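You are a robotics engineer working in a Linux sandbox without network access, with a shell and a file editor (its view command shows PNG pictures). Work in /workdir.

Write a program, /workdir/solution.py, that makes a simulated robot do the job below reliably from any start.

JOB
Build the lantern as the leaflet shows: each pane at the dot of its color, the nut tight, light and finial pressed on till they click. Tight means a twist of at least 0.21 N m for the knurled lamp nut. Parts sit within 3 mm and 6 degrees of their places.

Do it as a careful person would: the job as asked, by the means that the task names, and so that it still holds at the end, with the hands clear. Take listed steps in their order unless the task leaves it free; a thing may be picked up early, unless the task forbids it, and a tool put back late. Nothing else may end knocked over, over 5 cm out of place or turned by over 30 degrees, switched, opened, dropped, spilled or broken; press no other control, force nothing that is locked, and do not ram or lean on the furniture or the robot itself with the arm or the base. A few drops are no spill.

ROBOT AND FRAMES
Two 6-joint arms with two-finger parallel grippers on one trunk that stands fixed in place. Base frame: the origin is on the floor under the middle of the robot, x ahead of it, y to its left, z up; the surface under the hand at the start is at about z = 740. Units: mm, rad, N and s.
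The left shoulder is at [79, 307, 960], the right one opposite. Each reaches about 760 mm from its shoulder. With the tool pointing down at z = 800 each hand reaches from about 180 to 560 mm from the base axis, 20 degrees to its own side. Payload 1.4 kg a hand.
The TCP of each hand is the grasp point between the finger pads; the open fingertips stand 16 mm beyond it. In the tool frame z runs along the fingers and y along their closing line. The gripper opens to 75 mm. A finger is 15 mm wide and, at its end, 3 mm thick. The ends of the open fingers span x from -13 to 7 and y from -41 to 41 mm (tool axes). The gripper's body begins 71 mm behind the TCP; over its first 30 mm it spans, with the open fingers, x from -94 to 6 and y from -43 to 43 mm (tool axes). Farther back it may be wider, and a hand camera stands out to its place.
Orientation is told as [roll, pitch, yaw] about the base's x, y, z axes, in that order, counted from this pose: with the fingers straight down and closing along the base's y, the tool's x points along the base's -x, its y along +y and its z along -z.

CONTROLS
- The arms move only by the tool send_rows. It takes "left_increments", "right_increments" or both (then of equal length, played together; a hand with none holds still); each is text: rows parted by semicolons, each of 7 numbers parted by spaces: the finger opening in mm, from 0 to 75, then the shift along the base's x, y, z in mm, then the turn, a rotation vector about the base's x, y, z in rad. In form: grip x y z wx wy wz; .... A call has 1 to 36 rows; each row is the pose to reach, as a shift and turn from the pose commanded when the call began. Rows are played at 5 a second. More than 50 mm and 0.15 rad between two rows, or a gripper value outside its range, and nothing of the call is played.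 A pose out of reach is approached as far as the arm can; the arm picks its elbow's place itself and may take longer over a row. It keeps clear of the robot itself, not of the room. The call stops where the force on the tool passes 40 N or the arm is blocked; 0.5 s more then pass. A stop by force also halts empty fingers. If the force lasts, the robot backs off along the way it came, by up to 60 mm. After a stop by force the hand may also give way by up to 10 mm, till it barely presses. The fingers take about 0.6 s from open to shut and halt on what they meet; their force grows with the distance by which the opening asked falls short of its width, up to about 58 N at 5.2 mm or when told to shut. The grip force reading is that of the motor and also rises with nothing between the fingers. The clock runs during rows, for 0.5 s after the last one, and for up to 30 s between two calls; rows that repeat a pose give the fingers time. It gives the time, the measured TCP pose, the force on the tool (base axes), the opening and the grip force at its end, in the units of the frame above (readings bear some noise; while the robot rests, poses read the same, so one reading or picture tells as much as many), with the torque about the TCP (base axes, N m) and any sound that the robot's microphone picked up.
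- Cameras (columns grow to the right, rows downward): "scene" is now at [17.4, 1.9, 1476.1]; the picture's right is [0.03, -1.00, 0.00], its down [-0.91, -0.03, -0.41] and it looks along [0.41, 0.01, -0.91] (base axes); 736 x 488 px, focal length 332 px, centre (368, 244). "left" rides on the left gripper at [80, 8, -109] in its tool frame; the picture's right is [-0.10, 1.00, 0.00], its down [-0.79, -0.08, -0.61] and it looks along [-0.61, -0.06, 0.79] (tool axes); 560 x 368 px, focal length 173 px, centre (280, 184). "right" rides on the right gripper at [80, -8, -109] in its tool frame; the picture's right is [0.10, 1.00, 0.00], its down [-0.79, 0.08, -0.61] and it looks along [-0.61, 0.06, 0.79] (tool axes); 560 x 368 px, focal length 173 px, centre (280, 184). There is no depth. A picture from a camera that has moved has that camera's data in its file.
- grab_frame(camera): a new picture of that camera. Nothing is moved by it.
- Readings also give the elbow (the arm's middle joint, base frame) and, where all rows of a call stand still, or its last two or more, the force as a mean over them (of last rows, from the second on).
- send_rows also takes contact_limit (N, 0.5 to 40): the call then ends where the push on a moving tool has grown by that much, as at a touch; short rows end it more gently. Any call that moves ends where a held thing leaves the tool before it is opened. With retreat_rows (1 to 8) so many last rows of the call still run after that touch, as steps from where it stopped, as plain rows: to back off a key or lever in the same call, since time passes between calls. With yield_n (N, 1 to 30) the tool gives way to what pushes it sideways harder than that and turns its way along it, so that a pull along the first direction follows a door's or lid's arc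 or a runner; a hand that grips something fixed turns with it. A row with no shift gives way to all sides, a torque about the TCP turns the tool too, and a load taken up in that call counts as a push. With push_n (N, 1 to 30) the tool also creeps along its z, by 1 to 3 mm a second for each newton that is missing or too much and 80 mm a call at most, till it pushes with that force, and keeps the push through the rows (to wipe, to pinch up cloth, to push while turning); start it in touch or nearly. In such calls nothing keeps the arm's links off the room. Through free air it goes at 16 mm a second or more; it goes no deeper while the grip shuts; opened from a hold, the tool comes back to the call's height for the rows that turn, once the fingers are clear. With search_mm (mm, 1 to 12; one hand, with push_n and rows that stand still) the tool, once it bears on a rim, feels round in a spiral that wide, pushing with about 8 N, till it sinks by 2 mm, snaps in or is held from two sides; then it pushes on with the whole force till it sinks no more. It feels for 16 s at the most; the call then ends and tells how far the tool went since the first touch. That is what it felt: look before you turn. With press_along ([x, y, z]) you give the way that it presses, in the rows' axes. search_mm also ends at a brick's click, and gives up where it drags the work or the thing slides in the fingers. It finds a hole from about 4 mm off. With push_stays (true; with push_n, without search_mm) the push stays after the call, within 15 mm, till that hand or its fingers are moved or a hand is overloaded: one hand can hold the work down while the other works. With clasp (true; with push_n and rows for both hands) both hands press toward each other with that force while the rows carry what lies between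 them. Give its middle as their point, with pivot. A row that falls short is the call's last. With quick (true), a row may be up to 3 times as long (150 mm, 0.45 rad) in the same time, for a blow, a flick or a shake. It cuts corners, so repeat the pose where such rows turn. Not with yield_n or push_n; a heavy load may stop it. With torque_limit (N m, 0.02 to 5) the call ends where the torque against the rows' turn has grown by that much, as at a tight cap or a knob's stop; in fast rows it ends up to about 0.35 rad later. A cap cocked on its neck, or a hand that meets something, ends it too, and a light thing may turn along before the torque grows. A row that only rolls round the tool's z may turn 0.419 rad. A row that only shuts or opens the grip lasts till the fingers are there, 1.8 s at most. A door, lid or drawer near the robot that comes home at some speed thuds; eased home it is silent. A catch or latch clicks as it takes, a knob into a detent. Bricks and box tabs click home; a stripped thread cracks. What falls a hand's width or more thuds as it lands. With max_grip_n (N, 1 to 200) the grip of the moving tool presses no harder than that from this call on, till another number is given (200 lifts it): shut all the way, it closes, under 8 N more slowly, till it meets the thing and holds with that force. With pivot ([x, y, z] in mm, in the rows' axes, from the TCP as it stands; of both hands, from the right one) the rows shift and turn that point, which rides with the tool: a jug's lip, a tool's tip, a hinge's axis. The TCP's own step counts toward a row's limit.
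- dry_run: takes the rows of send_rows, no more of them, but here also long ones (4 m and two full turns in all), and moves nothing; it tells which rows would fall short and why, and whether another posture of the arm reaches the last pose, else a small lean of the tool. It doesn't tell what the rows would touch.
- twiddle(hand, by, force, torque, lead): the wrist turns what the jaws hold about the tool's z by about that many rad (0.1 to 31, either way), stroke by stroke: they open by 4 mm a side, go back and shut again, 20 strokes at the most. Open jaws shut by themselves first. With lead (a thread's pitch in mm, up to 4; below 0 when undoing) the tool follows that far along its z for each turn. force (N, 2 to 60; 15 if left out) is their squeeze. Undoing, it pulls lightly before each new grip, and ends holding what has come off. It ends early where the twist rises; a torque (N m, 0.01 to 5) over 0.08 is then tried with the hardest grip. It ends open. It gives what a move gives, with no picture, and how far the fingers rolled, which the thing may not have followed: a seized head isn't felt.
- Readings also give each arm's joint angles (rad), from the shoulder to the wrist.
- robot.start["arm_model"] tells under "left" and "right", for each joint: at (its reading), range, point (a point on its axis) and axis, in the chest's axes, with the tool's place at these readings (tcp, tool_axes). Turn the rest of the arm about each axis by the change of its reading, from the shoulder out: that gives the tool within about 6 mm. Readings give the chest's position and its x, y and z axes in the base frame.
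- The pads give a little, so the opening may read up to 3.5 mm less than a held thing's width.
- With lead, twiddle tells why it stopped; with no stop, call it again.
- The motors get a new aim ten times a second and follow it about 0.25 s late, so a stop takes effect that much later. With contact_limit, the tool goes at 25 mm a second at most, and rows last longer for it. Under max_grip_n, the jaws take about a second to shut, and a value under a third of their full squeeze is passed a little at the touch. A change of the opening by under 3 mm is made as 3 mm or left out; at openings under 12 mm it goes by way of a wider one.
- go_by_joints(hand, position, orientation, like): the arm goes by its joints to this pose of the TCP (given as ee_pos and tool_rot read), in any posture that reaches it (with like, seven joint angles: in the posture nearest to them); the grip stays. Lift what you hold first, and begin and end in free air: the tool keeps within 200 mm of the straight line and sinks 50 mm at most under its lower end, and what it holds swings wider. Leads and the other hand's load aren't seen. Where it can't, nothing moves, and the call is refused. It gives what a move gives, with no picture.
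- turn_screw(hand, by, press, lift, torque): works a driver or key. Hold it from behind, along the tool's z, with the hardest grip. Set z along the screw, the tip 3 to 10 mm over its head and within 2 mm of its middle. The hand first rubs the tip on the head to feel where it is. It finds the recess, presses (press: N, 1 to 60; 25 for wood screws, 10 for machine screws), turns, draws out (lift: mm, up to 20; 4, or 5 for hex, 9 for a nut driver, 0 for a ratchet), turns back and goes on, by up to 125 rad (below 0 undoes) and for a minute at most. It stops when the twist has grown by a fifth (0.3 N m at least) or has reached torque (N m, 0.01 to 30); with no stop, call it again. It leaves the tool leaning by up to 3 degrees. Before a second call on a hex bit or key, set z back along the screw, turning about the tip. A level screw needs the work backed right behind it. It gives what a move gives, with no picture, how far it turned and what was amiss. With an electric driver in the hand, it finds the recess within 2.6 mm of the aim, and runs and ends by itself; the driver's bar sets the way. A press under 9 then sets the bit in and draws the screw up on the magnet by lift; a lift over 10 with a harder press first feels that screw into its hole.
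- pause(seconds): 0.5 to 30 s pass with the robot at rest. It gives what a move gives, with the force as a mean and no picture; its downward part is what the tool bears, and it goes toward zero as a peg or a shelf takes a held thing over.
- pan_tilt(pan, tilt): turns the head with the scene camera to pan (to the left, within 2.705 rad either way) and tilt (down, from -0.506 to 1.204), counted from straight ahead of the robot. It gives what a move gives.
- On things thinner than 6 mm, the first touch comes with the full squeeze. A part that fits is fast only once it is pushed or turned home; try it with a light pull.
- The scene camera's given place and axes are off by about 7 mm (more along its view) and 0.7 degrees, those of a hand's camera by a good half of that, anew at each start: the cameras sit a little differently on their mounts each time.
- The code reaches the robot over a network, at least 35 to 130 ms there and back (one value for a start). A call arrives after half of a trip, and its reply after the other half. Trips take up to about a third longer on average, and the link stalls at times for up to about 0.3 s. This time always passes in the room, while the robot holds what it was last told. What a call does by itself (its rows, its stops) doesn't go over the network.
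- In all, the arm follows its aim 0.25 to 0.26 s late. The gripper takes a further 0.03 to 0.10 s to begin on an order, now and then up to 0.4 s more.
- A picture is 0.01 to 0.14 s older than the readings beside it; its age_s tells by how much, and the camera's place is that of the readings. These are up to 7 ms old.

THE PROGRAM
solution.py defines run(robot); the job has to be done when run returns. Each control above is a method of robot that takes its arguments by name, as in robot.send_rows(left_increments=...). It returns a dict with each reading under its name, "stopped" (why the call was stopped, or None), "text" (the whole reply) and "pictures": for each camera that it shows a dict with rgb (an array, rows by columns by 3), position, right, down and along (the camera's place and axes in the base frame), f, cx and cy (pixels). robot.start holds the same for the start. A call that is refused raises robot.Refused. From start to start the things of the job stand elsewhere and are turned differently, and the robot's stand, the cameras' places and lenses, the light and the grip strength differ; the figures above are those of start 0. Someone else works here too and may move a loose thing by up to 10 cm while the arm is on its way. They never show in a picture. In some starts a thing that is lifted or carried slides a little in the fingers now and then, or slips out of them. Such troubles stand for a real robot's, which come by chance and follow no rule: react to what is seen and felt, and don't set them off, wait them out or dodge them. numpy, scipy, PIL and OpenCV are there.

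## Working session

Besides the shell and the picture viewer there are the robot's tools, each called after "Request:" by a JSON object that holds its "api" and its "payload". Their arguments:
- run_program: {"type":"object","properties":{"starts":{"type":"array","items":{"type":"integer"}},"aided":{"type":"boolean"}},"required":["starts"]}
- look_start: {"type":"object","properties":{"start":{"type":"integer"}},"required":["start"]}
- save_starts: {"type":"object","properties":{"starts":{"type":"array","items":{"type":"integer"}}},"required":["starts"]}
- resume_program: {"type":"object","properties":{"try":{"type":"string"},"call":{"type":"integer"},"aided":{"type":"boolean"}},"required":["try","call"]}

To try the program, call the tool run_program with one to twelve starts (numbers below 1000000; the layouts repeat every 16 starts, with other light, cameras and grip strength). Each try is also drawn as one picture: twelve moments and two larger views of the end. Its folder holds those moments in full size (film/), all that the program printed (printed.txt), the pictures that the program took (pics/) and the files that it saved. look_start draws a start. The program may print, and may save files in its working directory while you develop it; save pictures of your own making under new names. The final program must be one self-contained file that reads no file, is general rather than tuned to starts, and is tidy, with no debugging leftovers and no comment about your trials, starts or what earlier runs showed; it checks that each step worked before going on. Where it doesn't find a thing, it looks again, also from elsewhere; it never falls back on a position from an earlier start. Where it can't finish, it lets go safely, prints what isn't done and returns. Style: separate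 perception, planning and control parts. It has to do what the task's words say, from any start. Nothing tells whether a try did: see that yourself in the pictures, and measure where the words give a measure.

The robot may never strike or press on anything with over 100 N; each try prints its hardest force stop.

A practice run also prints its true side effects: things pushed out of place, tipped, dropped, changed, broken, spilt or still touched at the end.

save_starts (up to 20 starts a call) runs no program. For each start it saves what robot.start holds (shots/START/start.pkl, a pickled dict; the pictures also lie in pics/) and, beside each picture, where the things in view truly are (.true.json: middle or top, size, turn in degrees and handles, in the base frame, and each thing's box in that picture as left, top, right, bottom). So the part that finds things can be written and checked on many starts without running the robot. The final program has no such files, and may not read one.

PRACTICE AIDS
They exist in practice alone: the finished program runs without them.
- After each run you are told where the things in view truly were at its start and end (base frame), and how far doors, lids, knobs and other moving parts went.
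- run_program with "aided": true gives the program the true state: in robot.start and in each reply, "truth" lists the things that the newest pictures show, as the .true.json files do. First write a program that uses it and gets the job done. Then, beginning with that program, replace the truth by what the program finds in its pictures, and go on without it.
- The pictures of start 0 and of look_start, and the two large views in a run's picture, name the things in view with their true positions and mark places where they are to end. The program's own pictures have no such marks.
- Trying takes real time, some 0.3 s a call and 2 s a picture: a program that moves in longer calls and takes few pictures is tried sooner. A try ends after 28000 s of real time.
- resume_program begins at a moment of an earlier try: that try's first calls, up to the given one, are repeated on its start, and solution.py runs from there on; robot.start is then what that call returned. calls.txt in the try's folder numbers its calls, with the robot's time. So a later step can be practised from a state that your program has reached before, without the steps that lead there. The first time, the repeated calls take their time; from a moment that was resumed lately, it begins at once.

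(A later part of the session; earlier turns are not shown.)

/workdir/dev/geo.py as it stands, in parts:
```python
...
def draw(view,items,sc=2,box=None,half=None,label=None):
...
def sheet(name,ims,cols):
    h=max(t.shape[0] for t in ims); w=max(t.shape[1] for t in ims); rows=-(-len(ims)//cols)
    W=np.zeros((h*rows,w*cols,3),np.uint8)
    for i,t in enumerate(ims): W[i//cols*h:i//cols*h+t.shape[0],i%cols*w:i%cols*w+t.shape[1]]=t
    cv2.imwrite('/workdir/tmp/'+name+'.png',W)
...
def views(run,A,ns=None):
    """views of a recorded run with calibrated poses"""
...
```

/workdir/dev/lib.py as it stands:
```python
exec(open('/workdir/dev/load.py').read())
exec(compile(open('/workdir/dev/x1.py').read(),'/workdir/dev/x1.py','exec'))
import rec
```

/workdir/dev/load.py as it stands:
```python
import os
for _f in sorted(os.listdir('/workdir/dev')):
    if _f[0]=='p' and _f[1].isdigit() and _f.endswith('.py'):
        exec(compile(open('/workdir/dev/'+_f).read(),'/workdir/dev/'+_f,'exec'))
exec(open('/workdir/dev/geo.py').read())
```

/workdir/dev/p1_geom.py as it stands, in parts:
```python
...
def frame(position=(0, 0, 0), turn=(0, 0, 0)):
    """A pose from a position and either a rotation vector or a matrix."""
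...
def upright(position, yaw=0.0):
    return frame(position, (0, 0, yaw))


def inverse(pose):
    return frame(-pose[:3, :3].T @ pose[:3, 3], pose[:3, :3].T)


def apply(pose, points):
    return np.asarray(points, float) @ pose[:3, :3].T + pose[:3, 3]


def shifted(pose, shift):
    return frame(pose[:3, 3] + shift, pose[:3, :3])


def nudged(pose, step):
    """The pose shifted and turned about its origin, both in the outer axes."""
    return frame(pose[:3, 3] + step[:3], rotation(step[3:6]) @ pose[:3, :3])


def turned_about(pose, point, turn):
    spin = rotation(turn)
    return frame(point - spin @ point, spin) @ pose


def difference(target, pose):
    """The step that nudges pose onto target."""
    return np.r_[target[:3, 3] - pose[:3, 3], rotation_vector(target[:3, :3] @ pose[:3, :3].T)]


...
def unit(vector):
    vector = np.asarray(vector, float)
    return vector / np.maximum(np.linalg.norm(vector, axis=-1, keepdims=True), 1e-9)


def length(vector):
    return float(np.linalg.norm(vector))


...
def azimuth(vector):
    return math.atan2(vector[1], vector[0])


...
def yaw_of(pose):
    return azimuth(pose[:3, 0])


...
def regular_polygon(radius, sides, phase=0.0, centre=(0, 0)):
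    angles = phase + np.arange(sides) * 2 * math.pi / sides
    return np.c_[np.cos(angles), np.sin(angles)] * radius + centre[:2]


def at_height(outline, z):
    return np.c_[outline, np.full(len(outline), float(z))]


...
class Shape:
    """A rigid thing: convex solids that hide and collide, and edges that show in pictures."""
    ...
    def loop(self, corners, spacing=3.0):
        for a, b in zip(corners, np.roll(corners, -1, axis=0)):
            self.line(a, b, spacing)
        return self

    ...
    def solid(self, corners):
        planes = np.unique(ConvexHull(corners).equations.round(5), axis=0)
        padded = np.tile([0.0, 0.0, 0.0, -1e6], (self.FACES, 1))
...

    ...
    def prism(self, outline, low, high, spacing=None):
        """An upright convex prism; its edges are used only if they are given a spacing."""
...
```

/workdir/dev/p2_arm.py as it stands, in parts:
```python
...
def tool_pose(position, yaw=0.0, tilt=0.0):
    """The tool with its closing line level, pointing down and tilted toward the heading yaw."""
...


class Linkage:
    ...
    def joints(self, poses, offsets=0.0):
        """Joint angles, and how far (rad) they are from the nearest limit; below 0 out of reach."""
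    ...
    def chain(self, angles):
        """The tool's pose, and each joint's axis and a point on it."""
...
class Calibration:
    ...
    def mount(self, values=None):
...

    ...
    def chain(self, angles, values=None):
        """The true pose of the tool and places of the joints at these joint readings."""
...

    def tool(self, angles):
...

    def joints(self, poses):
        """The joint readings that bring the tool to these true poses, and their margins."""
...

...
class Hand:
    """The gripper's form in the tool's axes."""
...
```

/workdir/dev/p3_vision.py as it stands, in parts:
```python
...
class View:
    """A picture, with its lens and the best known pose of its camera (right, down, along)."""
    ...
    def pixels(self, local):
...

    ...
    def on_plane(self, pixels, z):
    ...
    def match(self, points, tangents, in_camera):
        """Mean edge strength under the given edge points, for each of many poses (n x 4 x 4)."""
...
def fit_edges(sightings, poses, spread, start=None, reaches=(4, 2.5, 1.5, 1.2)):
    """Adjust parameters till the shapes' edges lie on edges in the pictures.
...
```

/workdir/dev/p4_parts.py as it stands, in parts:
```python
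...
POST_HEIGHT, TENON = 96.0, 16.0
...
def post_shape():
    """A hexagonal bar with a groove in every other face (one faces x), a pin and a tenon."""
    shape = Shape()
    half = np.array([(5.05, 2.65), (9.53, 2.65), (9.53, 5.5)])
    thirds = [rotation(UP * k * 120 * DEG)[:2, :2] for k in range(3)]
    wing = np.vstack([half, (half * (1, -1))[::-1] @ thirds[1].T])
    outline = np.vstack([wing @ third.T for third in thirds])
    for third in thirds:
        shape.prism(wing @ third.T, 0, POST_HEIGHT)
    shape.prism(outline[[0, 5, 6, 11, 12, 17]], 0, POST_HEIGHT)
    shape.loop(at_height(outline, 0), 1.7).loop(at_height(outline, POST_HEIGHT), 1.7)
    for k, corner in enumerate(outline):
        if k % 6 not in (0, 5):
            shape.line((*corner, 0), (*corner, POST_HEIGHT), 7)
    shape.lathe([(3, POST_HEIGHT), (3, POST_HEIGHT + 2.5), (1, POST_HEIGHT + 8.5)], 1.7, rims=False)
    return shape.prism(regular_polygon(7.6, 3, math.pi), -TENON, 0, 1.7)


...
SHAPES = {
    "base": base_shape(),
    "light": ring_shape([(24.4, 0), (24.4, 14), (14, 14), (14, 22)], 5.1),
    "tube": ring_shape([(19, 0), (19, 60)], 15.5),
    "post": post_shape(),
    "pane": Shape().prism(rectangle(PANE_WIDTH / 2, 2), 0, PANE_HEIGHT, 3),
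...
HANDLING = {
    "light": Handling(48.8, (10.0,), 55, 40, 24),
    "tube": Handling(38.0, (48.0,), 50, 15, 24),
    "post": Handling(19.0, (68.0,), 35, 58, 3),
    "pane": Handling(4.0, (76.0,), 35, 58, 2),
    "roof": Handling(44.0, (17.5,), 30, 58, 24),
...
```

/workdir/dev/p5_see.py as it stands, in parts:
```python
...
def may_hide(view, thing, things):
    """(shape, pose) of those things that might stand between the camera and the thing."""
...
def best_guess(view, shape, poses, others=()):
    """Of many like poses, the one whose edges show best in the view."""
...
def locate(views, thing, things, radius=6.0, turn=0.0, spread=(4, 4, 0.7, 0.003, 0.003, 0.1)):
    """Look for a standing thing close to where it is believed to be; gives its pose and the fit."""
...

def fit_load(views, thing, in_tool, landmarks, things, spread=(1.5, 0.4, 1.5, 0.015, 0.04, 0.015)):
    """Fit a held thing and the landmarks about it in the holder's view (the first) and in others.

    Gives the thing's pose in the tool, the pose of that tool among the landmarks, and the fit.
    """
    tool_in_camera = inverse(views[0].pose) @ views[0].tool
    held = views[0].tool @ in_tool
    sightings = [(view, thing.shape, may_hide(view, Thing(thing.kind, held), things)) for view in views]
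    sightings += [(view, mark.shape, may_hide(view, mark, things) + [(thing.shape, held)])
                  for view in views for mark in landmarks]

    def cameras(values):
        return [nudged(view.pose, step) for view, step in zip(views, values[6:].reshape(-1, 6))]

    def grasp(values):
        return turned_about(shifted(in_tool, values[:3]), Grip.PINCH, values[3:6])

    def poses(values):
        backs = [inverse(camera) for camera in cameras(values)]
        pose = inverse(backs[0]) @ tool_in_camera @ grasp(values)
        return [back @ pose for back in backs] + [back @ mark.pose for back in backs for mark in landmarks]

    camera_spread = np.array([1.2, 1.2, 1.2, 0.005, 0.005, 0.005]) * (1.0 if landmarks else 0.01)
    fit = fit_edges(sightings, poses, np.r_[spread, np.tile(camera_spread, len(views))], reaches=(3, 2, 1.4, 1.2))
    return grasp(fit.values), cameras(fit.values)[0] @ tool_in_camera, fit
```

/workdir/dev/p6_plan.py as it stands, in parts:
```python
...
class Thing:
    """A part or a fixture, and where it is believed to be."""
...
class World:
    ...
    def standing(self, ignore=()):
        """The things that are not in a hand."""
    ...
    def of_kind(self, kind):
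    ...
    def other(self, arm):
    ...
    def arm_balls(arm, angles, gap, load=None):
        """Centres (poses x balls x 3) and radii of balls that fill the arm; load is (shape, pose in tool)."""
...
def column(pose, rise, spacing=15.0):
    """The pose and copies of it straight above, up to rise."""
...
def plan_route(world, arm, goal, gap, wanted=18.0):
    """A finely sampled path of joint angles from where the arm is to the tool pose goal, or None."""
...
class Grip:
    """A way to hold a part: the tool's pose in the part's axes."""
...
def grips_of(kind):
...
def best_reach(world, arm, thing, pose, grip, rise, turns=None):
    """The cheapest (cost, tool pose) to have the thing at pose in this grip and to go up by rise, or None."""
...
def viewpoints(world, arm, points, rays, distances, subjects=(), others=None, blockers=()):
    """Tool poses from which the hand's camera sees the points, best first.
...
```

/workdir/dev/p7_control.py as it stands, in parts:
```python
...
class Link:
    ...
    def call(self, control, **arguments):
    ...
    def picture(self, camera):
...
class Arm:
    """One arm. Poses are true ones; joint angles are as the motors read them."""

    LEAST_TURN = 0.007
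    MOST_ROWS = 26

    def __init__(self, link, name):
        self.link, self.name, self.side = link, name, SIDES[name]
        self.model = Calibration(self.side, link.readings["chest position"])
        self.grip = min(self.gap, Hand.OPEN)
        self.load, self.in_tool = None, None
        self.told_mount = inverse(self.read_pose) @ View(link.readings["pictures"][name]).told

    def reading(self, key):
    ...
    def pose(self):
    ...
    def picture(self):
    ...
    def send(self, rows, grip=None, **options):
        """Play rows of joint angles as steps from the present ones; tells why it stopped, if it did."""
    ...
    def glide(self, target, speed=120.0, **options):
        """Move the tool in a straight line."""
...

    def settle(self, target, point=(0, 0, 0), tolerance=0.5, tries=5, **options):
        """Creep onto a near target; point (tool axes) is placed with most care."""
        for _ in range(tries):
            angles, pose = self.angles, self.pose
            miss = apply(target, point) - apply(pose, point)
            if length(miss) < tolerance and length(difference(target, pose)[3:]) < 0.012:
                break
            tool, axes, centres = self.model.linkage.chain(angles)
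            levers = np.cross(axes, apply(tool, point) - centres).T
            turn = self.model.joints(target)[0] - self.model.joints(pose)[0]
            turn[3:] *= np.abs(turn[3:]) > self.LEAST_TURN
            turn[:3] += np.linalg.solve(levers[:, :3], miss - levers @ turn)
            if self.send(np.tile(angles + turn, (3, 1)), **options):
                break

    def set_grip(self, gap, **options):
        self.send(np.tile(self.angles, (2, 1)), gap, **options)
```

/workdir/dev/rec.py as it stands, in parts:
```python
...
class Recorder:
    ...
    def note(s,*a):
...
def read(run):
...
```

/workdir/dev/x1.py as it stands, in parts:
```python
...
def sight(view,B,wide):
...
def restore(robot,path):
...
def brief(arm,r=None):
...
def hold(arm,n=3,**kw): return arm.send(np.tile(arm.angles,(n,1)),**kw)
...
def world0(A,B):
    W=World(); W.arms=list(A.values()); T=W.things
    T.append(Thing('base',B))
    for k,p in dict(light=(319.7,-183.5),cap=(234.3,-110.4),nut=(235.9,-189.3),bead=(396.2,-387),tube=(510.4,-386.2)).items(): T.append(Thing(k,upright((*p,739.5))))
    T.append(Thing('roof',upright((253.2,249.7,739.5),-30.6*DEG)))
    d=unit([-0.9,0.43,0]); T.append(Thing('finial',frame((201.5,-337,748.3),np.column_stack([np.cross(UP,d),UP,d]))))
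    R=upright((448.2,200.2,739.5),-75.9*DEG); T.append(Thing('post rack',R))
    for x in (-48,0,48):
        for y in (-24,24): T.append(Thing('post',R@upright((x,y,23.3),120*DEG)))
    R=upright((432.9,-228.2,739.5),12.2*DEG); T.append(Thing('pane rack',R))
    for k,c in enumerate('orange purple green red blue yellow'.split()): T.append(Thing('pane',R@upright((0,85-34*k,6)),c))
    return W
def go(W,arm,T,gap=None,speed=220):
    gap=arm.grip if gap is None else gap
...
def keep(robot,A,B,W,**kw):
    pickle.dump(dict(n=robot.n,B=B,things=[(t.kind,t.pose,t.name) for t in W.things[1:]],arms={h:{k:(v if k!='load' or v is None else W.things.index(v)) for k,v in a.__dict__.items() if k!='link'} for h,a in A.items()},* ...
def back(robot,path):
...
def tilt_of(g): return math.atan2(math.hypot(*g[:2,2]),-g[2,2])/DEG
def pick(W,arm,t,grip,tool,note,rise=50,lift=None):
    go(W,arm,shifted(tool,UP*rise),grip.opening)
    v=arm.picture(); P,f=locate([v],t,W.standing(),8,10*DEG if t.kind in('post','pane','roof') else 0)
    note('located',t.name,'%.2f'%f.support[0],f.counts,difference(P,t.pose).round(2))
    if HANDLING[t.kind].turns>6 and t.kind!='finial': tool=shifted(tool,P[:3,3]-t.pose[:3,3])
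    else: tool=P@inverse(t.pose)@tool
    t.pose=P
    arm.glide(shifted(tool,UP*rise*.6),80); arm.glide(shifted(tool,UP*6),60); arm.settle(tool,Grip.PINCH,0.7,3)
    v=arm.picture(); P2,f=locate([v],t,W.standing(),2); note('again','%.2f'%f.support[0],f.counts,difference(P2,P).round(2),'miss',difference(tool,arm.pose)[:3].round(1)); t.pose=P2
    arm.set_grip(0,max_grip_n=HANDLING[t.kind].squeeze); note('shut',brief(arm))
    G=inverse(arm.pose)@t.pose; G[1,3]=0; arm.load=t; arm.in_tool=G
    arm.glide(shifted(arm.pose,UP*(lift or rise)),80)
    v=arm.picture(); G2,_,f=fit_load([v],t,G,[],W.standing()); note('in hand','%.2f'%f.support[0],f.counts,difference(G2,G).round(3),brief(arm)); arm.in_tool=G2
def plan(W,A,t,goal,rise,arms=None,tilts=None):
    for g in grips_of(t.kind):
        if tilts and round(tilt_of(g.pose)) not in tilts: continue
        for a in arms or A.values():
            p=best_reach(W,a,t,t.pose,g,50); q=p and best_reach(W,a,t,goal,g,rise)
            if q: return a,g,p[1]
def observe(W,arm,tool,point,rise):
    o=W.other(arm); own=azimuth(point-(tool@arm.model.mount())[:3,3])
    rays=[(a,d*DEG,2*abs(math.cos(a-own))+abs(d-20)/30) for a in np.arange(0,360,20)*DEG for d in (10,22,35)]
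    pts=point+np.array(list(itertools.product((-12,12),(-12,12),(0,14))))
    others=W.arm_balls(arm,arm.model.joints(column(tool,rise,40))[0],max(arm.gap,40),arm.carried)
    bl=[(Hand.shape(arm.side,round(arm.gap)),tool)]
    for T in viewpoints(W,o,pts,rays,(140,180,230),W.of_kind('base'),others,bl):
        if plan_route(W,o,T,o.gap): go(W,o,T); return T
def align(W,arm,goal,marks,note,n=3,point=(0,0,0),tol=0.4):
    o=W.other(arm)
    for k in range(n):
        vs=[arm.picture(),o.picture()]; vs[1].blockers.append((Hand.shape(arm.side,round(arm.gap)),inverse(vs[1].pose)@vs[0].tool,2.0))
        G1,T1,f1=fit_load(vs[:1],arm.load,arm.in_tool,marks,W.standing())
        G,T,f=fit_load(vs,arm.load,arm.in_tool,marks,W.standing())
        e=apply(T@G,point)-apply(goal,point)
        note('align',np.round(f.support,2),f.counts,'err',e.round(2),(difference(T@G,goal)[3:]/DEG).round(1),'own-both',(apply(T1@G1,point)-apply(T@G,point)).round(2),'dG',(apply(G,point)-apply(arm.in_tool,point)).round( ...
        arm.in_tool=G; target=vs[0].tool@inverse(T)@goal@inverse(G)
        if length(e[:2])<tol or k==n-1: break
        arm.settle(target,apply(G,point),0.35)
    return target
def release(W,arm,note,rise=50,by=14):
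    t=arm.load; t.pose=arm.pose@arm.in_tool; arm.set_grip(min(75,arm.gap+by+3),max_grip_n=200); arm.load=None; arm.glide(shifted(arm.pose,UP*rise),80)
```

View /workdir/tmp/a.png

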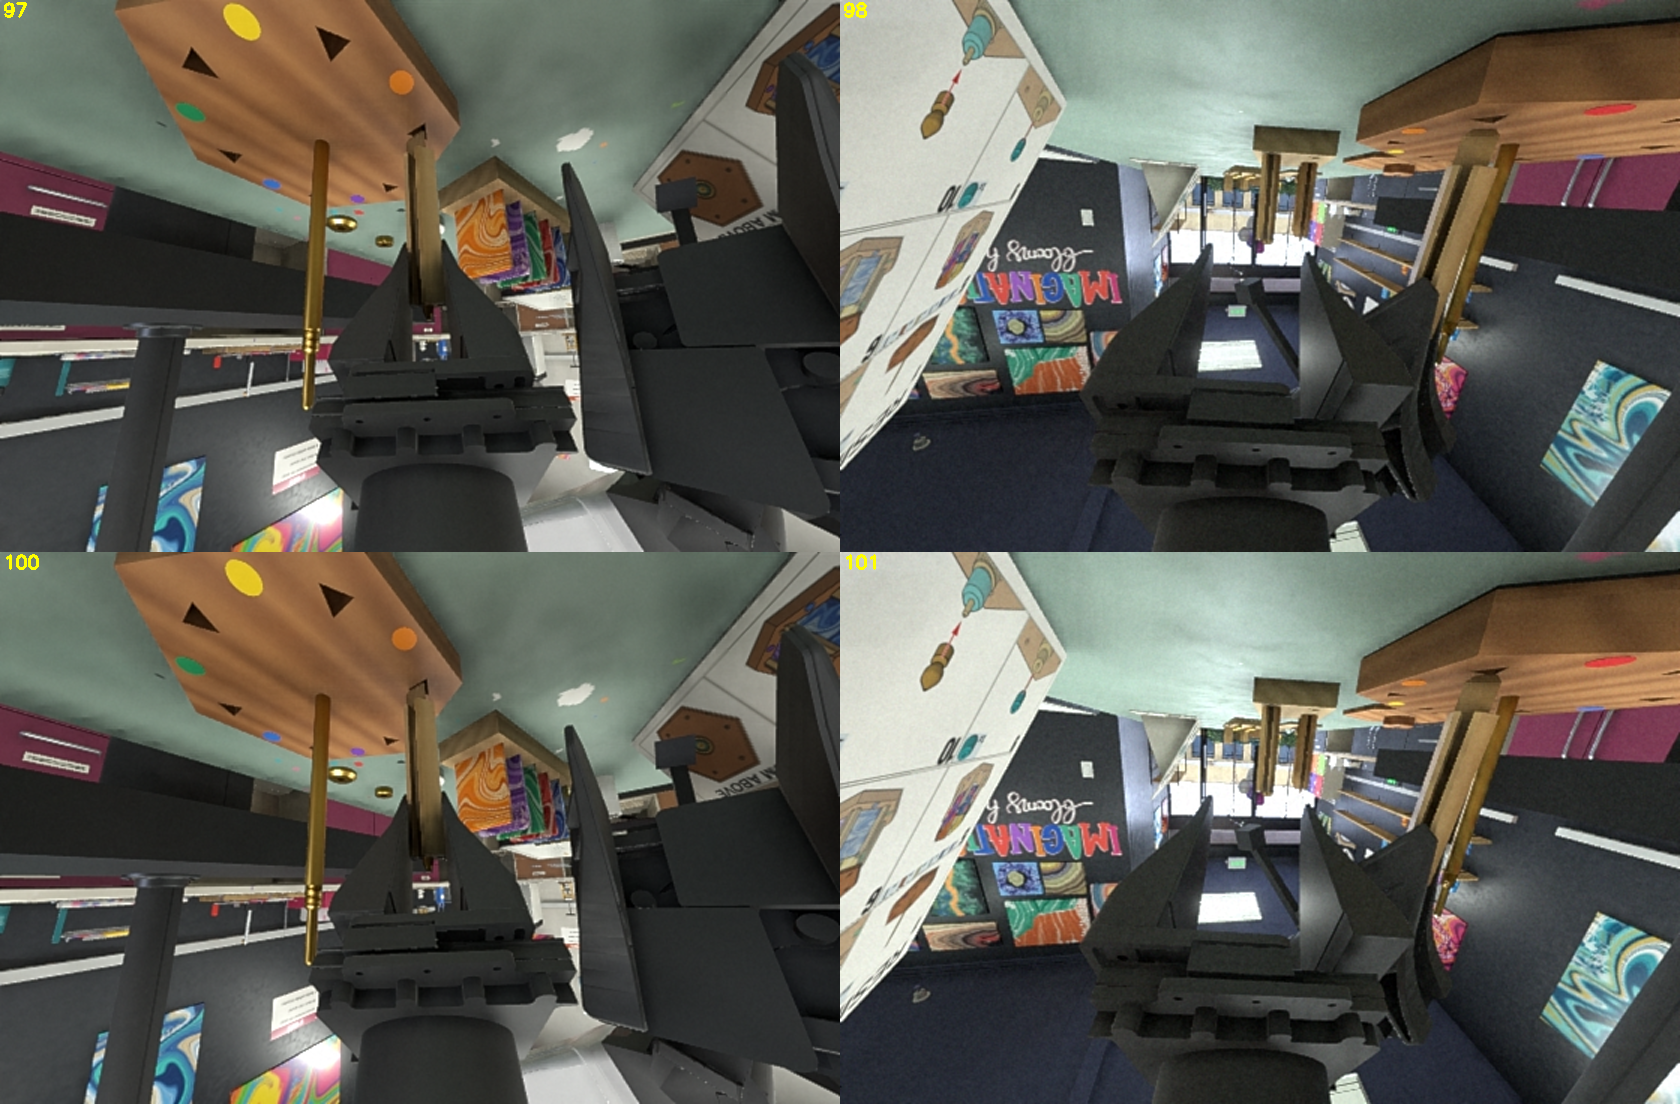

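```bash
cd /workdir; cat > tmp/t2.py <<'E'
import sys; sys.path.insert(0,'/workdir/dev')
from lib import *
ck=pickle.load(open('runs/012_start0/ck98.pkl','rb')); A=ck['arms']; B=ck['B']
V=views('012',A); v0,v1=V[97],V[98]; G=A['left']['in_tool']
ims=[]
for v in (v0,v1):
    T,f=sight(v,B,4); print(f.support,difference(v.pose@T,B)); v.pose2=B@inverse(T); print('cam err',difference(v.pose2,v.pose))
P=v0.pose2@inverse(v0.pose)@v0.tool@G
print(inverse(ck['goal'])@P)
for v in (v0,v1):
    b=inverse(v.pose2); c=v.pixels(apply(b@P,(0,0,-5))).astype(int)
    ims+=[draw(v,[],9,c,(40,35)),draw(v,[(SHAPES['post'],b@P),(BASE,b@B)],9,c,(40,35))]
sheet('a',ims,2)
E
python3 tmp/t2.py
```

```text
[0.7740631699562073] [ 0.345 -0.313  1.222 -0.    -0.002 -0.   ]
cam err [-0.11   0.315 -1.467  0.     0.002  0.   ]
[0.5911463499069214] [ 0.994  1.254  0.723 -0.002 -0.004  0.002]
cam err [-1.191 -1.802 -1.832  0.002  0.004 -0.002]
[[ 1.    -0.002  0.013  0.043]
 [ 0.002  1.     0.009 -0.763]
 [-0.013 -0.009  1.    20.736]
 [ 0.     0.     0.     1.   ]]
```

View /workdir/tmp/a.png

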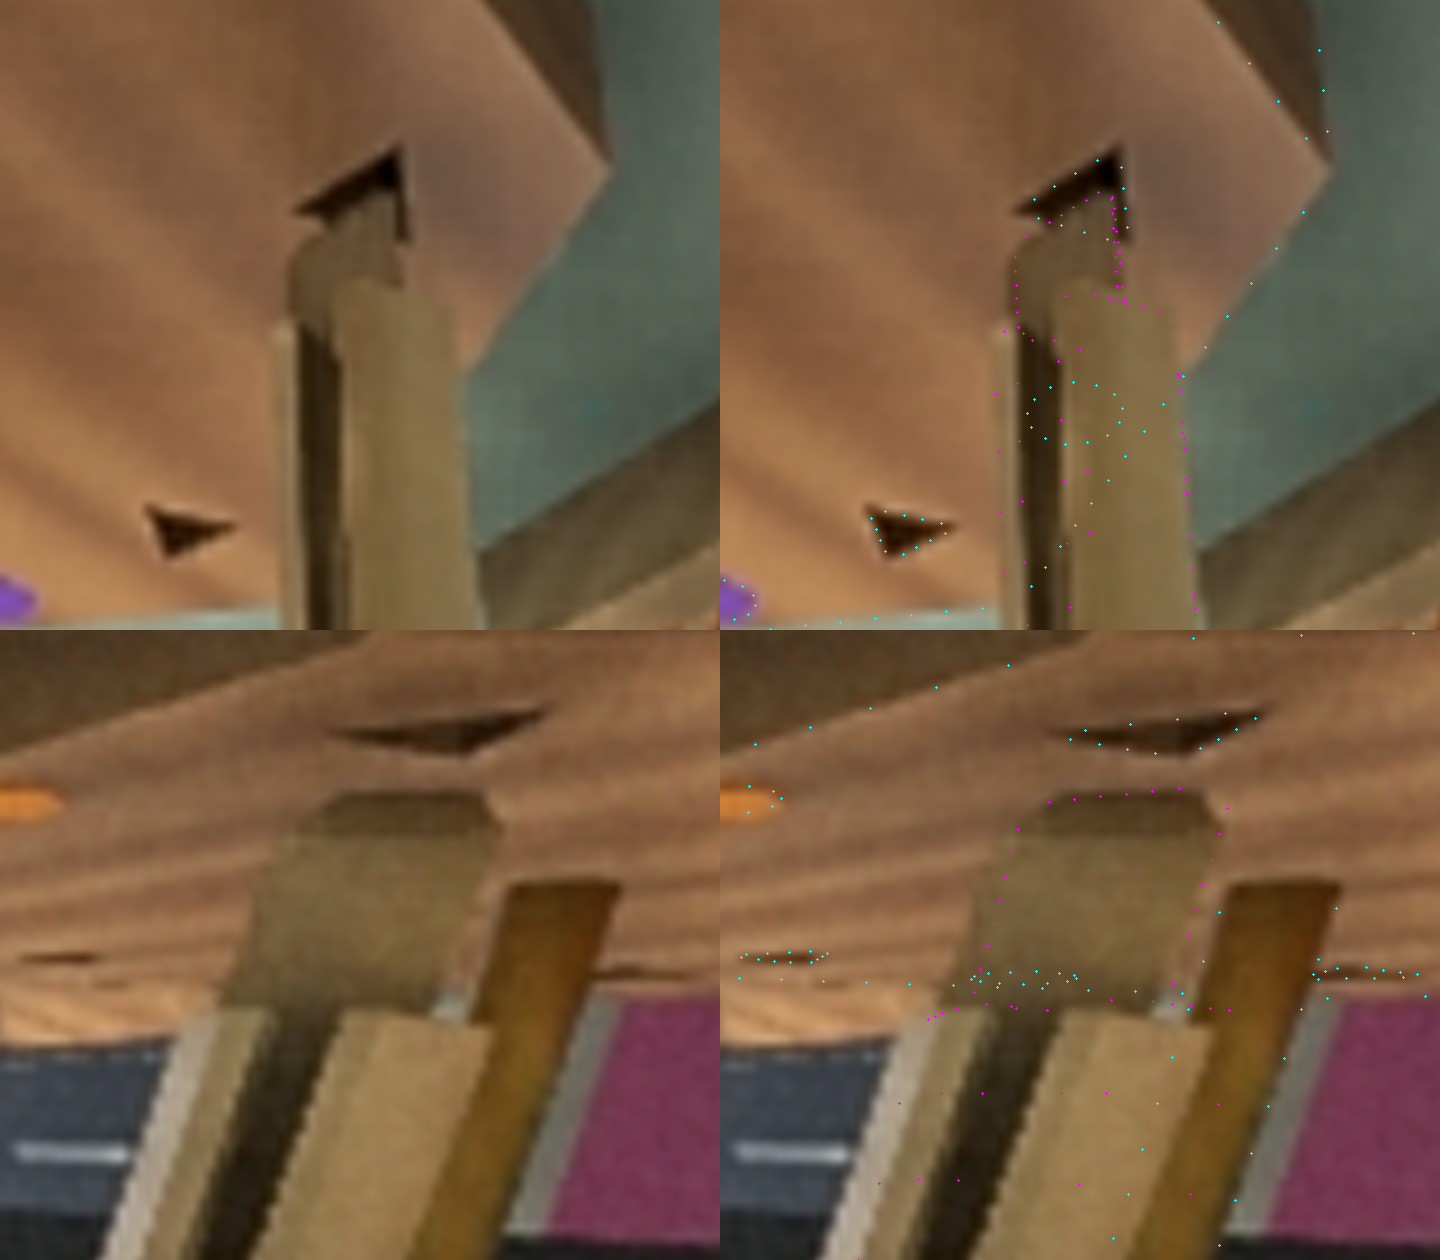

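```bash
cd /workdir; cat > solution.py <<'E'
import sys; sys.path.insert(0,'/workdir/dev')
from lib import *
def run(robot):
    robot=rec.Recorder(robot); note=robot.note
    link,A,B,W,d=back(robot,'/workdir/runs/012_start0/ck98.pkl'); L,R=A['left'],A['right']
    T0=L.pose; q0=L.angles; cmd=q0.copy(); tip=apply(L.in_tool,(0,0,-16))
    def step(z,rows,pauses):
        nonlocal cmd
        q=q0+L.model.joints(shifted(T0,UP*z))[0]-L.model.joints(T0)[0]
        L.send(L.angles+np.linspace(0,1,rows+1)[1:,None]*(q-cmd)); cmd=q
        for k in range(pauses+1):
            if k: link.call('pause',seconds=0.5 if k<3 else 2)
            note('z',z,'k',k,(apply(L.pose,tip)-apply(T0,tip)-UP*z).round(1),((L.angles-cmd)*1e3).round(0),L.reading('wrist_force'))
    step(0,1,1); step(30,4,4)
    for z in (28,26,24,20,16): step(z,1,2)
    step(8,2,4); step(10,1,2); step(12,1,2); step(4,4,3)
    T=shifted(T0,[1.5,-1.5,0]); L.settle(T,tip)
    note('start',(apply(L.pose,tip)-apply(d['goal'],(0,0,-16))).round(1))
    hold(L,5,push_n=10,search_mm=4,press_along=[0,0,-1]); note('search',(apply(L.pose,tip)-apply(d['goal'],(0,0,-16))).round(1),link.readings['clock'],brief(L)); L.picture(); R.picture()
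E
```

```text
(no output)
```

Request:
{"api": "resume_program", "payload": {"try": "012_start0", "call": 98}}

```text
start 0: the program ran to its end; ended at 236 s after 45 calls; force stops 0; side effects: glow post2 is still touched; picture: runs/013_start0/film.png
truly, at the start (base frame, mm): diffuser tube middle [516.0, -374.0, 770.0], turned 14.0 degrees; lantern post middle [415.0, 251.0, 807.0], turned -75.0 degrees; lantern post middle [427.0, 204.0, 807.0], turned -75.0 degrees; lantern post middle [439.0, 158.0, 807.0], turned -75.0 degrees; lantern post middle [461.0, 263.0, 807.0], turned -75.0 degrees; lantern post middle [473.0, 217.0, 807.0], turned -75.0 degrees; lantern post middle [486.0, 170.0, 807.0], turned -75.0 degrees; red resin pane middle [437.0, -234.0, 793.0], turned 12.0 degrees; orange resin pane middle [416.0, -134.0, 793.0], turned 12.0 degrees; yellow resin pane middle [452.0, -300.0, 793.0], turned 12.0 degrees; green resin pane middle [430.0, -200.0, 793.0], turned 12.0 degrees; blue resin pane middle [445.0, -267.0, 793.0], turned 12.0 degrees; purple resin pane middle [423.0, -167.0, 793.0], turned 12.0 degrees; lantern roof middle [257.0, 257.0, 751.0], turned -31.0 degrees; roof cap middle [239.0, -102.0, 745.0], turned -145.0 degrees; resin bead middle [402.0, -376.0, 749.0], turned -157.0 degrees
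truly, at the end (base frame, mm): diffuser tube middle [516.0, -374.0, 770.0], turned 14.0 degrees; lantern post middle [415.0, 251.0, 807.0], turned -75.0 degrees; lantern post middle [427.0, 204.0, 807.0], turned -75.0 degrees; lantern post middle [427.0, -21.0, 808.0], turned 90.0 degrees; lantern post middle [474.0, 216.0, 807.0], turned -75.0 degrees; lantern post middle [486.0, 170.0, 807.0], turned -75.0 degrees; red resin pane middle [437.0, -234.0, 793.0], turned 12.0 degrees; orange resin pane middle [416.0, -134.0, 793.0], turned 12.0 degrees; yellow resin pane middle [452.0, -300.0, 793.0], turned 12.0 degrees; green resin pane middle [430.0, -200.0, 793.0], turned 12.0 degrees; blue resin pane middle [445.0, -267.0, 793.0], turned 12.0 degrees; purple resin pane middle [423.0, -167.0, 793.0], turned 12.0 degrees; lantern roof middle [257.0, 257.0, 751.0], turned -31.0 degrees; roof cap middle [239.0, -102.0, 745.0], turned -145.0 degrees; lantern light middle [325.0, -174.0, 751.0], turned -74.0 degrees; knurled lamp nut middle [241.0, -182.0, 745.0], turned -138.0 degrees
```

```bash
cd /workdir; cut -c1-550 runs/013*/trace.txt; tail -5 runs/013*/printed.txt; tail -5 runs/013*/calls.txt | cut -c1-100
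```

```text
[99] z 0 k 0 [ 0.   0.  -0.1] [ 0.  0.  0. -0.  0.  0.] [3.1, -2.0, 0.5]
[100] z 0 k 1 [-0.2  0.2 -0.1] [ 0.  2. -4.  4. -0.  2.] [3.1, -2.0, -0.5]
[101] z 30 k 0 [ 0.7 -0.6 -3.7] [ 0.  7.  2. -7. -1.  3.] [0.6, -1.2, -3.9]
[102] z 30 k 1 [-0.2 -0.1 -3.1] [ 0.  6.  2. -4. -1.  1.] [0.9, 0.1, -2.8]
[103] z 30 k 2 [-0.1 -0.2 -2.9] [ 0.  7. -1. -2. -1.  1.] [0.5, -0.7, -2.7]
[104] z 30 k 3 [ 0.2 -0.3 -2.6] [-0.  6. -1. -3. -0.  1.] [1.1, -1.8, -2.0]
[105] z 30 k 4 [ 0.2 -0.1 -2.4] [ 0.  6. -1. -2. -0.  2.] [1.8, -0.7, -1.9]
[106] z 28 k 0 [-1.7  0.3 -1.7] [-1.  1.  6. -2. -0. -1.] [10.8, -5.8, 0.0]
[107] z 28 k 1 [-1.7  0.3 -1.7] [-1.  1.  6. -2. -0. -1.] [10.6, -5.6, 0.6]
[108] z 28 k 2 [-1.7  0.3 -1.6] [-1.  1.  6. -1. -0. -1.] [10.1, -4.3, 0.6]
[109] z 26 k 0 [-2.4  1.4 -1. ] [ 0.  5. -5. 12. -0.  1.] [9.3, -4.0, 0.8]
[110] z 26 k 1 [-2.4  1.4 -1. ] [ 0.  5. -5. 12. -0.  1.] [8.4, -4.8, 0.2]
[111] z 26 k 2 [-2.4  1.4 -1. ] [ 0.  5. -5. 12. -0.  1.] [7.3, -4.5, 0.2]
[112] z 24 k 0 [-2.2  1.5  0.3] [  1.   5. -11.  17.  -0.   2.] [7.7, -4.5, 1.1]
[113] z 24 k 1 [-2.5  1.7 -0.6] [ 0.  5. -6. 14. -0.  3.] [8.5, -4.7, 1.0]
[114] z 24 k 2 [-2.5  1.7 -0.6] [ 0.  5. -6. 14. -0.  3.] [7.9, -3.9, 0.4]
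[115] z 20 k 0 [-2.6  1.9  0.4] [ 1.  4. -9. 17. -1.  2.] [6.5, -3.1, 1.9]
[116] z 20 k 1 [-2.2  1.7  0.4] [  1.   5. -10.  17.  -0.   2.] [5.8, -2.3, 1.0]
[117] z 20 k 2 [-2.2  1.7  0.3] [  1.   5. -10.  17.  -0.   2.] [6.0, -2.8, 0.0]
[118] z 16 k 0 [-1.7  1.4  2.3] [  1.   4. -16.  22.  -0.   1.] [3.8, -1.1, 2.6]
[119] z 16 k 1 [-1.6  1.1  1.4] [ 1.  2. -8. 14. -1.  1.] [5.2, -2.2, 0.8]
[120] z 16 k 2 [-1.7  1.2  1.4] [ 1.  1. -7. 13. -1.  1.] [4.2, -1.2, 1.2]
[121] z 8 k 0 [-2.4  1.9  1.6] [ 1. -2. -3. 14. -0.  1.] [1.9, -1.4, 1.4]
[122] z 8 k 1 [-1.6  1.4  1.6] [ 1. -4.  1.  8. -0. -1.] [1.6, -0.8, 1.6]
[123] z 8 k 2 [-1.6  1.4  1.5] [ 1. -4.  2.  7. -0. -1.] [1.8, -0.2, 1.1]
[124] z 8 k 3 [-1.8  1.5  1.3] [ 1. -0. -4. 13. -0.  2.] [0.6, -0.3, 2.4]
[125] z 8 k 4 [-1.8  1.6  1.2] [ 1. -1. -4. 13. -0.  2.] [-0.2, -0.6, 0.9]
[126] z 10 k 0 [-2.   1.1 -0.4] [ 1. -3.  7.  2. -2.  2.] [-4.3, 2.1, -1.0]
[127] z 10 k 1 [-1.9  1.1 -0.3] [ 1. -2.  6.  3. -2.  2.] [-4.4, 0.7, -2.2]
[128] z 10 k 2 [-1.7  0.9 -0.1] [ 1. -1.  2.  5. -2.  2.] [-2.5, 0.7, -1.5]
[129] z 12 k 0 [ 1.4 -1.1  0.9] [ 1.  1. -5. -1. -2.  2.] [-5.6, 3.0, -1.1]
[130] z 12 k 1 [ 1.4 -1.1  0.9] [ 1.  1. -5. -1. -2.  2.] [-4.5, 1.6, -0.5]
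[131] z 12 k 2 [ 1.4 -1.1  0.9] [ 1.  1. -5. -1. -2.  2.] [-4.5, 2.0, -0.8]
[132] z 4 k 0 [-0.7  0.4  3.5] [  1.   0. -14.  18.  -2.   2.] [0.0, 0.8, 1.8]
[133] z 4 k 1 [-0.6  0.3  3.4] [  1.   1. -15.  18.  -2.   2.] [-0.6, 0.7, 2.0]
[134] z 4 k 2 [-0.6  0.3  3.2] [  1.   1. -14.  17.  -2.   2.] [-0.5, 0.3, 1.9]
[135] z 4 k 3 [-0.7  0.4  3. ] [  1.   1. -12.  16.  -2.   2.] [-2.1, 0.3, 1.9]
[140] start [ 3.5 -3.6 22.7]
[141] search [-2.1 -5.3 -0.1] 236.3 p [425.4 -26.  837. ] F [-0.6  2.5  9.1] T [ 0.15 -0.1   0.04] gap 18.2/58 the left tool went since the first touch: [0.5, -0.2, -0.2]
139 216.2 s send_rows
140 217.4 s send_rows
141 236.3 s send_rows
142 236.4 s grab_frame
143 236.5 s grab_frame
```

```bash
cd /workdir; cat > tmp/t2.py <<'E'
import sys; sys.path.insert(0,'/workdir/dev')
from lib import *
ck=pickle.load(open('runs/012_start0/ck98.pkl','rb')); A=ck['arms']; B=ck['B']
V=views('013',A); v0,v1=[V[k] for k in sorted(V)]; G=A['left']['in_tool']
ims=[]
for v in (v0,v1):
    T,f=sight(v,B,4); print(f.support,difference(v.pose@T,B)); v.pose2=B@inverse(T); print('cam err',difference(v.pose2,v.pose))
P=v0.pose2@inverse(v0.pose)@v0.tool@G
print(inverse(ck['goal'])@P)
for v in (v0,v1):
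    b=inverse(v.pose2); c=v.pixels(apply(b@P,(0,0,35))).astype(int)
    ims+=[draw(v,[(SHAPES['post'],b@P),(BASE,b@B)],4,c,(90,80))]
sheet('a',ims,2)
for n,e in rec.read('013').items():
    if 37<=n<=43 and 'clock' in e[3]: print(n,e[3]['left_ee_pos'],e[3]['left_tool_rot'],e[3]['left_wrist_force'],e[2]['left_increments'][:60] if 'left_increments' in e[2] else '')
E
python3 tmp/t2.py
```

```text
[0.7478229999542236] [-0.671 -1.85  -0.351  0.001 -0.002 -0.007]
cam err [ 0.307  2.929 -0.03  -0.001  0.002  0.007]
[0.5457295179367065] [ 1.897  0.647  1.043 -0.002 -0.005 -0.001]
cam err [-1.569 -0.559 -2.266  0.002  0.005  0.001]
[[ 1.    -0.01  -0.014  1.729]
 [ 0.01   1.    -0.002  1.544]
 [ 0.014  0.002  1.     0.194]
 [ 0.     0.     0.     1.   ]]
```

View /workdir/tmp/a.png

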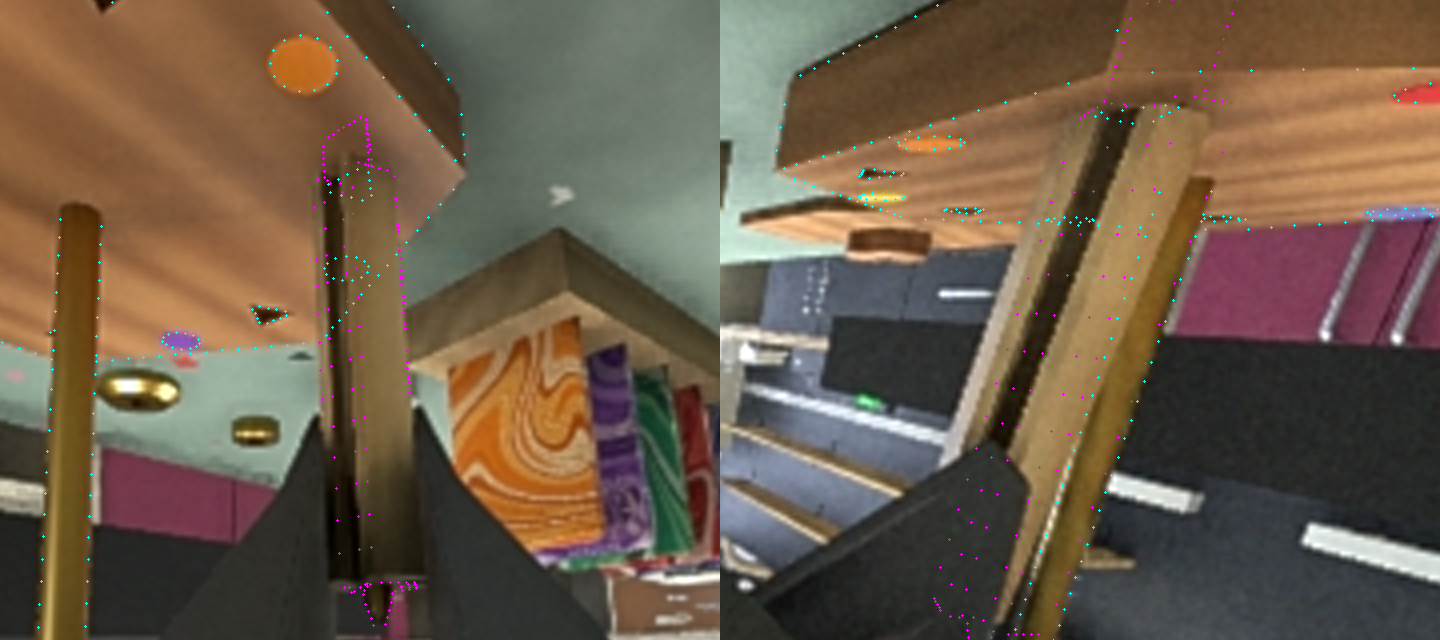

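```bash
cd /workdir/dev; python3 - <<'E'
s=open('p7_control.py').read()
a=s.index('    def settle'); b=s.index('    def set_grip')
s=s[:a]+'''    def come_down(self, target, lead=1.0):
        """Reach a near target from above, each joint always from the same side, so that its friction repeats."""
        here, there, above = self.model.joints(np.array([self.pose, target, shifted(target, UP * 8)]))[0]
        way = above - there
        way = np.copysign(np.maximum(np.abs(way), self.LEAD * lead), way + 1e-3)
        return self.send(self.angles + there - here + way * np.array([[0.7], [1], [1], [0.6], [0.25], [0], [0], [0]]))

    def push(self, force, seconds, **options):
        """Press straight down, going on while nothing is in the way."""
        here, below = self.model.linkage.chain(self.model.joints(np.array([self.pose, shifted(self.pose, -UP * 20)]))[0])[0]
        return self.send(np.tile(self.angles, (min(self.MOST_ROWS, math.ceil(seconds * 5)), 1)), push_n=force,
                         press_along=unit(below[:3, 3] - here[:3, 3]).round(4).tolist(), **options)

'''+s[b:]
s=s.replace("    LEAST_TURN = 0.007\n","    LEAD = np.array([10, 14, 14, 26, 16, 16]) * 1e-3\n")
open('p7_control.py','w').write(s)
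s=open('p5_see.py').read()
a=s.index('def fit_load')
s=s[:a]+'''def register(view, landmarks, things, sweep=2.0 * DEG):
    """Correct the view's pose by things whose places are known."""
    back = inverse(view.pose)
    sightings = [(view, mark.shape, may_hide(view, mark, things)) for mark in landmarks]
    edges = [view.edges(shape, back @ mark.pose, [(s, back @ p) for s, p in others])
             for mark, (_, shape, others) in zip(landmarks, sightings)]
    points = np.vstack([apply(mark.pose, edge[0]) for mark, edge in zip(landmarks, edges)])
    tangents = np.vstack([edge[1] @ mark.pose[:3, :3].T for mark, edge in zip(landmarks, edges)])
    if len(points) < 30:
        return 0.0
    turns = np.arange(-sweep, sweep, 0.8 / view.focal)
    backs = np.array([frame(turn=(a, b, 0)) @ back for a in turns for b in turns])
    every = max(1, len(points) // 150)
    guess = inverse(backs[np.argmax(view.match(points[::every], tangents[::every], backs))])
    fit = fit_edges(sightings, lambda step: [inverse(nudged(guess, step)) @ mark.pose for mark in landmarks],
                    (2, 2, 2, 0.012, 0.012, 0.012), reaches=(2.5, 1.8, 1.3))
    view.pose = nudged(guess, fit.values)
    return float(np.average(fit.support, weights=np.add(fit.counts, 1e-6)))


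def fit_load(views, thing, in_tool, mount, landmarks, things, spread=(2.5, 0.5, 2.5, 0.015, 0.06, 0.015)):
    """Fit a held thing and the landmarks about it in the holder's view (the first) and in others.

    Gives the thing's pose in the tool, the pose of that tool among the landmarks, and the fit.
    """
    tool = views[0].pose @ inverse(mount)
    if len(views) > 1:
        ray = unit(apply(tool @ in_tool, thing.shape.middle) - views[0].pose[:3, 3])
        along = np.array([shifted(tool @ in_tool, ray * step) for step in np.arange(-5, 5.1, 0.5)])
        in_tool = inverse(tool) @ best_guess(views[1], thing.shape, along)
    held = Thing(thing.kind, tool @ in_tool)
    sightings = [(view, thing.shape, may_hide(view, held, things)) for view in views]
    sightings += [(view, mark.shape, may_hide(view, mark, things + [held])) for view in views for mark in landmarks]

    def cameras(values):
        return [nudged(view.pose, step) for view, step in zip(views, values[6:].reshape(-1, 6))]

    def grasp(values):
        return turned_about(shifted(in_tool, values[:3]), Grip.PINCH, values[3:6])

    def poses(values):
        backs = [inverse(camera) for camera in cameras(values)]
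        pose = inverse(mount @ backs[0]) @ grasp(values)
        return [back @ pose for back in backs] + [back @ mark.pose for back in backs for mark in landmarks]

    camera_spread = np.array([1.0, 1.0, 1.0, 0.005, 0.005, 0.005]) * (1.0 if landmarks else 0.01)
    fit = fit_edges(sightings, poses, np.r_[spread, np.tile(camera_spread, len(views))], reaches=(2.5, 1.8, 1.3, 1.2))
    return grasp(fit.values), cameras(fit.values)[0] @ inverse(mount), fit
'''
open('p5_see.py','w').write(s)
s=open('p4_parts.py').read()
s=s.replace('''    return shape.prism(regular_polygon(7.6, 3, math.pi), -TENON, 0, 1.7)''','''    shape.prism(regular_polygon(8.4, 3, math.pi), 3 - TENON, 0, 1.7)
    tip = at_height(regular_polygon(6.0, 3, math.pi), -TENON)
    return shape.loop(tip, 1.7).solid(np.vstack([tip, at_height(regular_polygon(8.4, 3, math.pi), 3 - TENON)]))''')
open('p4_parts.py','w').write(s)
s=open('x1.py').read()
a=s.index('def pick('); s=s[:a]+'''def pick(W,arm,t,grip,tool,note,rise=50,lift=None):
    go(W,arm,shifted(tool,UP*rise),grip.opening)
    v=arm.picture(); P,f=locate([v],t,W.standing(),8,10*DEG if t.kind in('post','pane','roof') else 0)
    note('located',t.name,'%.2f'%f.support[0],f.counts,difference(P,t.pose).round(2))
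    if HANDLING[t.kind].turns>6 and t.kind!='finial': tool=shifted(tool,P[:3,3]-t.pose[:3,3])
    else: tool=P@inverse(t.pose)@tool
    t.pose=P
    arm.glide(shifted(tool,UP*rise*.6),80); arm.glide(shifted(tool,UP*10),60); arm.glide(tool,25)
    v=arm.picture(); P2,f=locate([v],t,W.standing(),2); note('again','%.2f'%f.support[0],f.counts,difference(P2,P).round(2),'miss',difference(tool,arm.pose)[:3].round(1)); t.pose=P2
    arm.set_grip(0,max_grip_n=HANDLING[t.kind].squeeze); note('shut',brief(arm))
    G=inverse(arm.pose)@t.pose; G[1,3]=0; arm.load=t; arm.in_tool=G
    arm.glide(shifted(arm.pose,UP*(lift or rise)),80)
    v=arm.picture(); G2,_,f=fit_load([v],t,G,arm.model.mount(),[],W.standing()); note('in hand','%.2f'%f.support[0],f.counts,difference(G2,G).round(3),brief(arm)); arm.in_tool=G2
def plan(W,A,t,goal,rise,arms=None,tilts=None):
    for g in grips_of(t.kind):
        if tilts and round(tilt_of(g.pose)) not in tilts: continue
        for a in arms or A.values():
            p=best_reach(W,a,t,t.pose,g,50); q=p and best_reach(W,a,t,goal,g,rise)
            if q: return a,g,p[1]
def observe(W,arm,tool,point,rise):
    o=W.other(arm); own=azimuth(point-(tool@arm.model.mount())[:3,3])
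    rays=[(a,d*DEG,2.5*abs(math.cos(a-own))+abs(d-25)/30) for a in np.arange(-100,101,20)*DEG for d in (12,25,38)]
    pts=point+np.array(list(itertools.product((-12,12),(-12,12),(0,14))))
    others=W.arm_balls(arm,arm.model.joints(column(tool,rise,40))[0],max(arm.gap,40),arm.carried)
    bl=[(Hand.shape(arm.side,round(arm.gap)),tool)]
    for T in viewpoints(W,o,pts,rays,(150,190,240),W.of_kind('base'),others,bl):
        if plan_route(W,o,T,o.gap): go(W,o,T); return T[:3,3]
def measure(W,arm,marks,note):
    o=W.other(arm); M=arm.model.mount(); vs=[arm.picture(),o.picture()]; held=Thing(arm.load.kind,vs[0].tool@arm.in_tool)
    vs[1].blockers.append((Hand.shape(arm.side,round(arm.gap)),inverse(vs[1].pose)@vs[0].tool,3.0))
    rs=[register(v,marks,W.standing()+[held]) for v in vs]
    G,T,f=fit_load(vs,arm.load,arm.in_tool,M,marks,W.standing())
    note('  seen',np.round(rs,2),np.round(f.support[:2],2),f.counts[:2],'dG',difference(G,arm.in_tool).round(2),'drift',difference(T,vs[0].tool)[:3].round(1))
    arm.in_tool=G; return T@inverse(vs[0].tool)
def align(W,arm,goal,marks,note,n=4,point=(0,0,0),tol=0.45):
    arm.come_down(goal@inverse(arm.in_tool))
    for k in range(n):
        D=measure(W,arm,marks,note); P=D@arm.pose@arm.in_tool
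        if HANDLING[arm.load.kind].turns>6 and arm.load.kind!='roof': goal=upright(goal[:3,3],yaw_of(P))
        e=apply(P,point)-apply(goal,point); note('align',e.round(2),(difference(P,goal)[3:]/DEG).round(1))
        if length(e[:2])<tol or k==n-1: break
        arm.come_down(inverse(D)@goal@inverse(arm.in_tool))
    return D
def release(W,arm,note,rise=50,by=14):
    t=arm.load; t.pose=arm.pose@arm.in_tool; arm.set_grip(min(75,arm.gap+by+3),max_grip_n=200); arm.load=None; arm.glide(shifted(arm.pose,UP*rise),80)
def bring(W,arm,goal,entry,marks,note,point=(0,0,0),turns=None,hover=5):
    t=arm.load; c,tool=best_reach(W,arm,t,goal,Grip(inverse(arm.in_tool),HANDLING[t.kind].width),entry+20,turns); goal=tool@arm.in_tool
    goal=upright(goal[:3,3],yaw_of(goal))
    try: go(W,arm,shifted(tool,UP*(entry+25)))
    except AssertionError: home(W,W.other(arm)); go(W,arm,shifted(tool,UP*(entry+25)))
    note('obs',observe(W,arm,shifted(tool,UP*(entry+hover)),apply(shifted(goal,UP*entry),point),20))
    arm.glide(shifted(tool,UP*(entry+hover+5)),60)
    return goal,align(W,arm,shifted(goal,UP*(entry+hover)),marks,note,4,point)
def home(W,arm): go(W,arm,tool_pose((260,330*arm.side,1030),0,30*DEG))
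def where(arm,D,goal): return (D@arm.pose@arm.in_tool)[:3,3]-goal[:3,3]
'''
s=s.replace("    return W\n","    T.append(Thing('leaflet',np.eye(4),shape=Shape().box((600,-420,740),(800,120,1020))))\n    return W\n",1)
s=s.replace("things=[(t.kind,t.pose,t.name) for t in W.things[1:]]","things=[(t.kind,t.pose,t.name,None if t.kind in SHAPES else t.shape) for t in W.things[1:]]")
open('x1.py','w').write(s)
E
cd ..; python3 - <<'E'
import sys; sys.path.insert(0,'/workdir/dev')
from lib import *
v=View(pickle.load(open('shots/0/start.pkl','rb'))['pictures']['scene'])
print(v.on_plane(np.array([(330,138),(492,178)]),740))
E
cat > solution.py <<'E'
import sys; sys.path.insert(0,'/workdir/dev')
from lib import *
def run(robot):
    robot=rec.Recorder(robot); note=robot.note
    link,A,B,_=restore(robot,'/workdir/runs/007_start0/ck46.pkl'); L,R=A['left'],A['right']; W=world0(A,B); base=W.of_kind('base')
    t=W.of_kind('light')[0]; T=tool_pose(t.pose[:3,3]+UP*10,0,52*DEG)@frame(-Grip.PINCH); g=Grip(inverse(t.pose)@shifted(T,[-2,0,0]),48.8)
    tool=best_reach(W,R,t,shifted(t.pose,UP*3),g,50)[1]; tool=shifted(tool,-UP*3); pick(W,R,t,g,tool,note)
    tool=tool_pose(B[:3,3]+UP*10,45*DEG,52*DEG)@frame(-Grip.PINCH); go(W,R,shifted(tool,UP*200))
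    note('obs',observe(W,R,shifted(tool,UP*175),B[:3,3]+UP*165,20))
    goal=upright(B[:3,3],yaw_of(tool@R.in_tool)); R.glide(shifted(tool,UP*182),60); D=align(W,R,shifted(goal,UP*175),base,note)
    keep(robot,A,B,W,D=D,goal=goal)
    for k in range(4):
        R.push(6,4); note('push',where(R,D,goal).round(1),link.readings['clock'],brief(R)); R.picture(); L.picture()
E
```

```text
[[ 678.824  129.18   740.   ]
 [ 555.225 -314.266  740.   ]]
```

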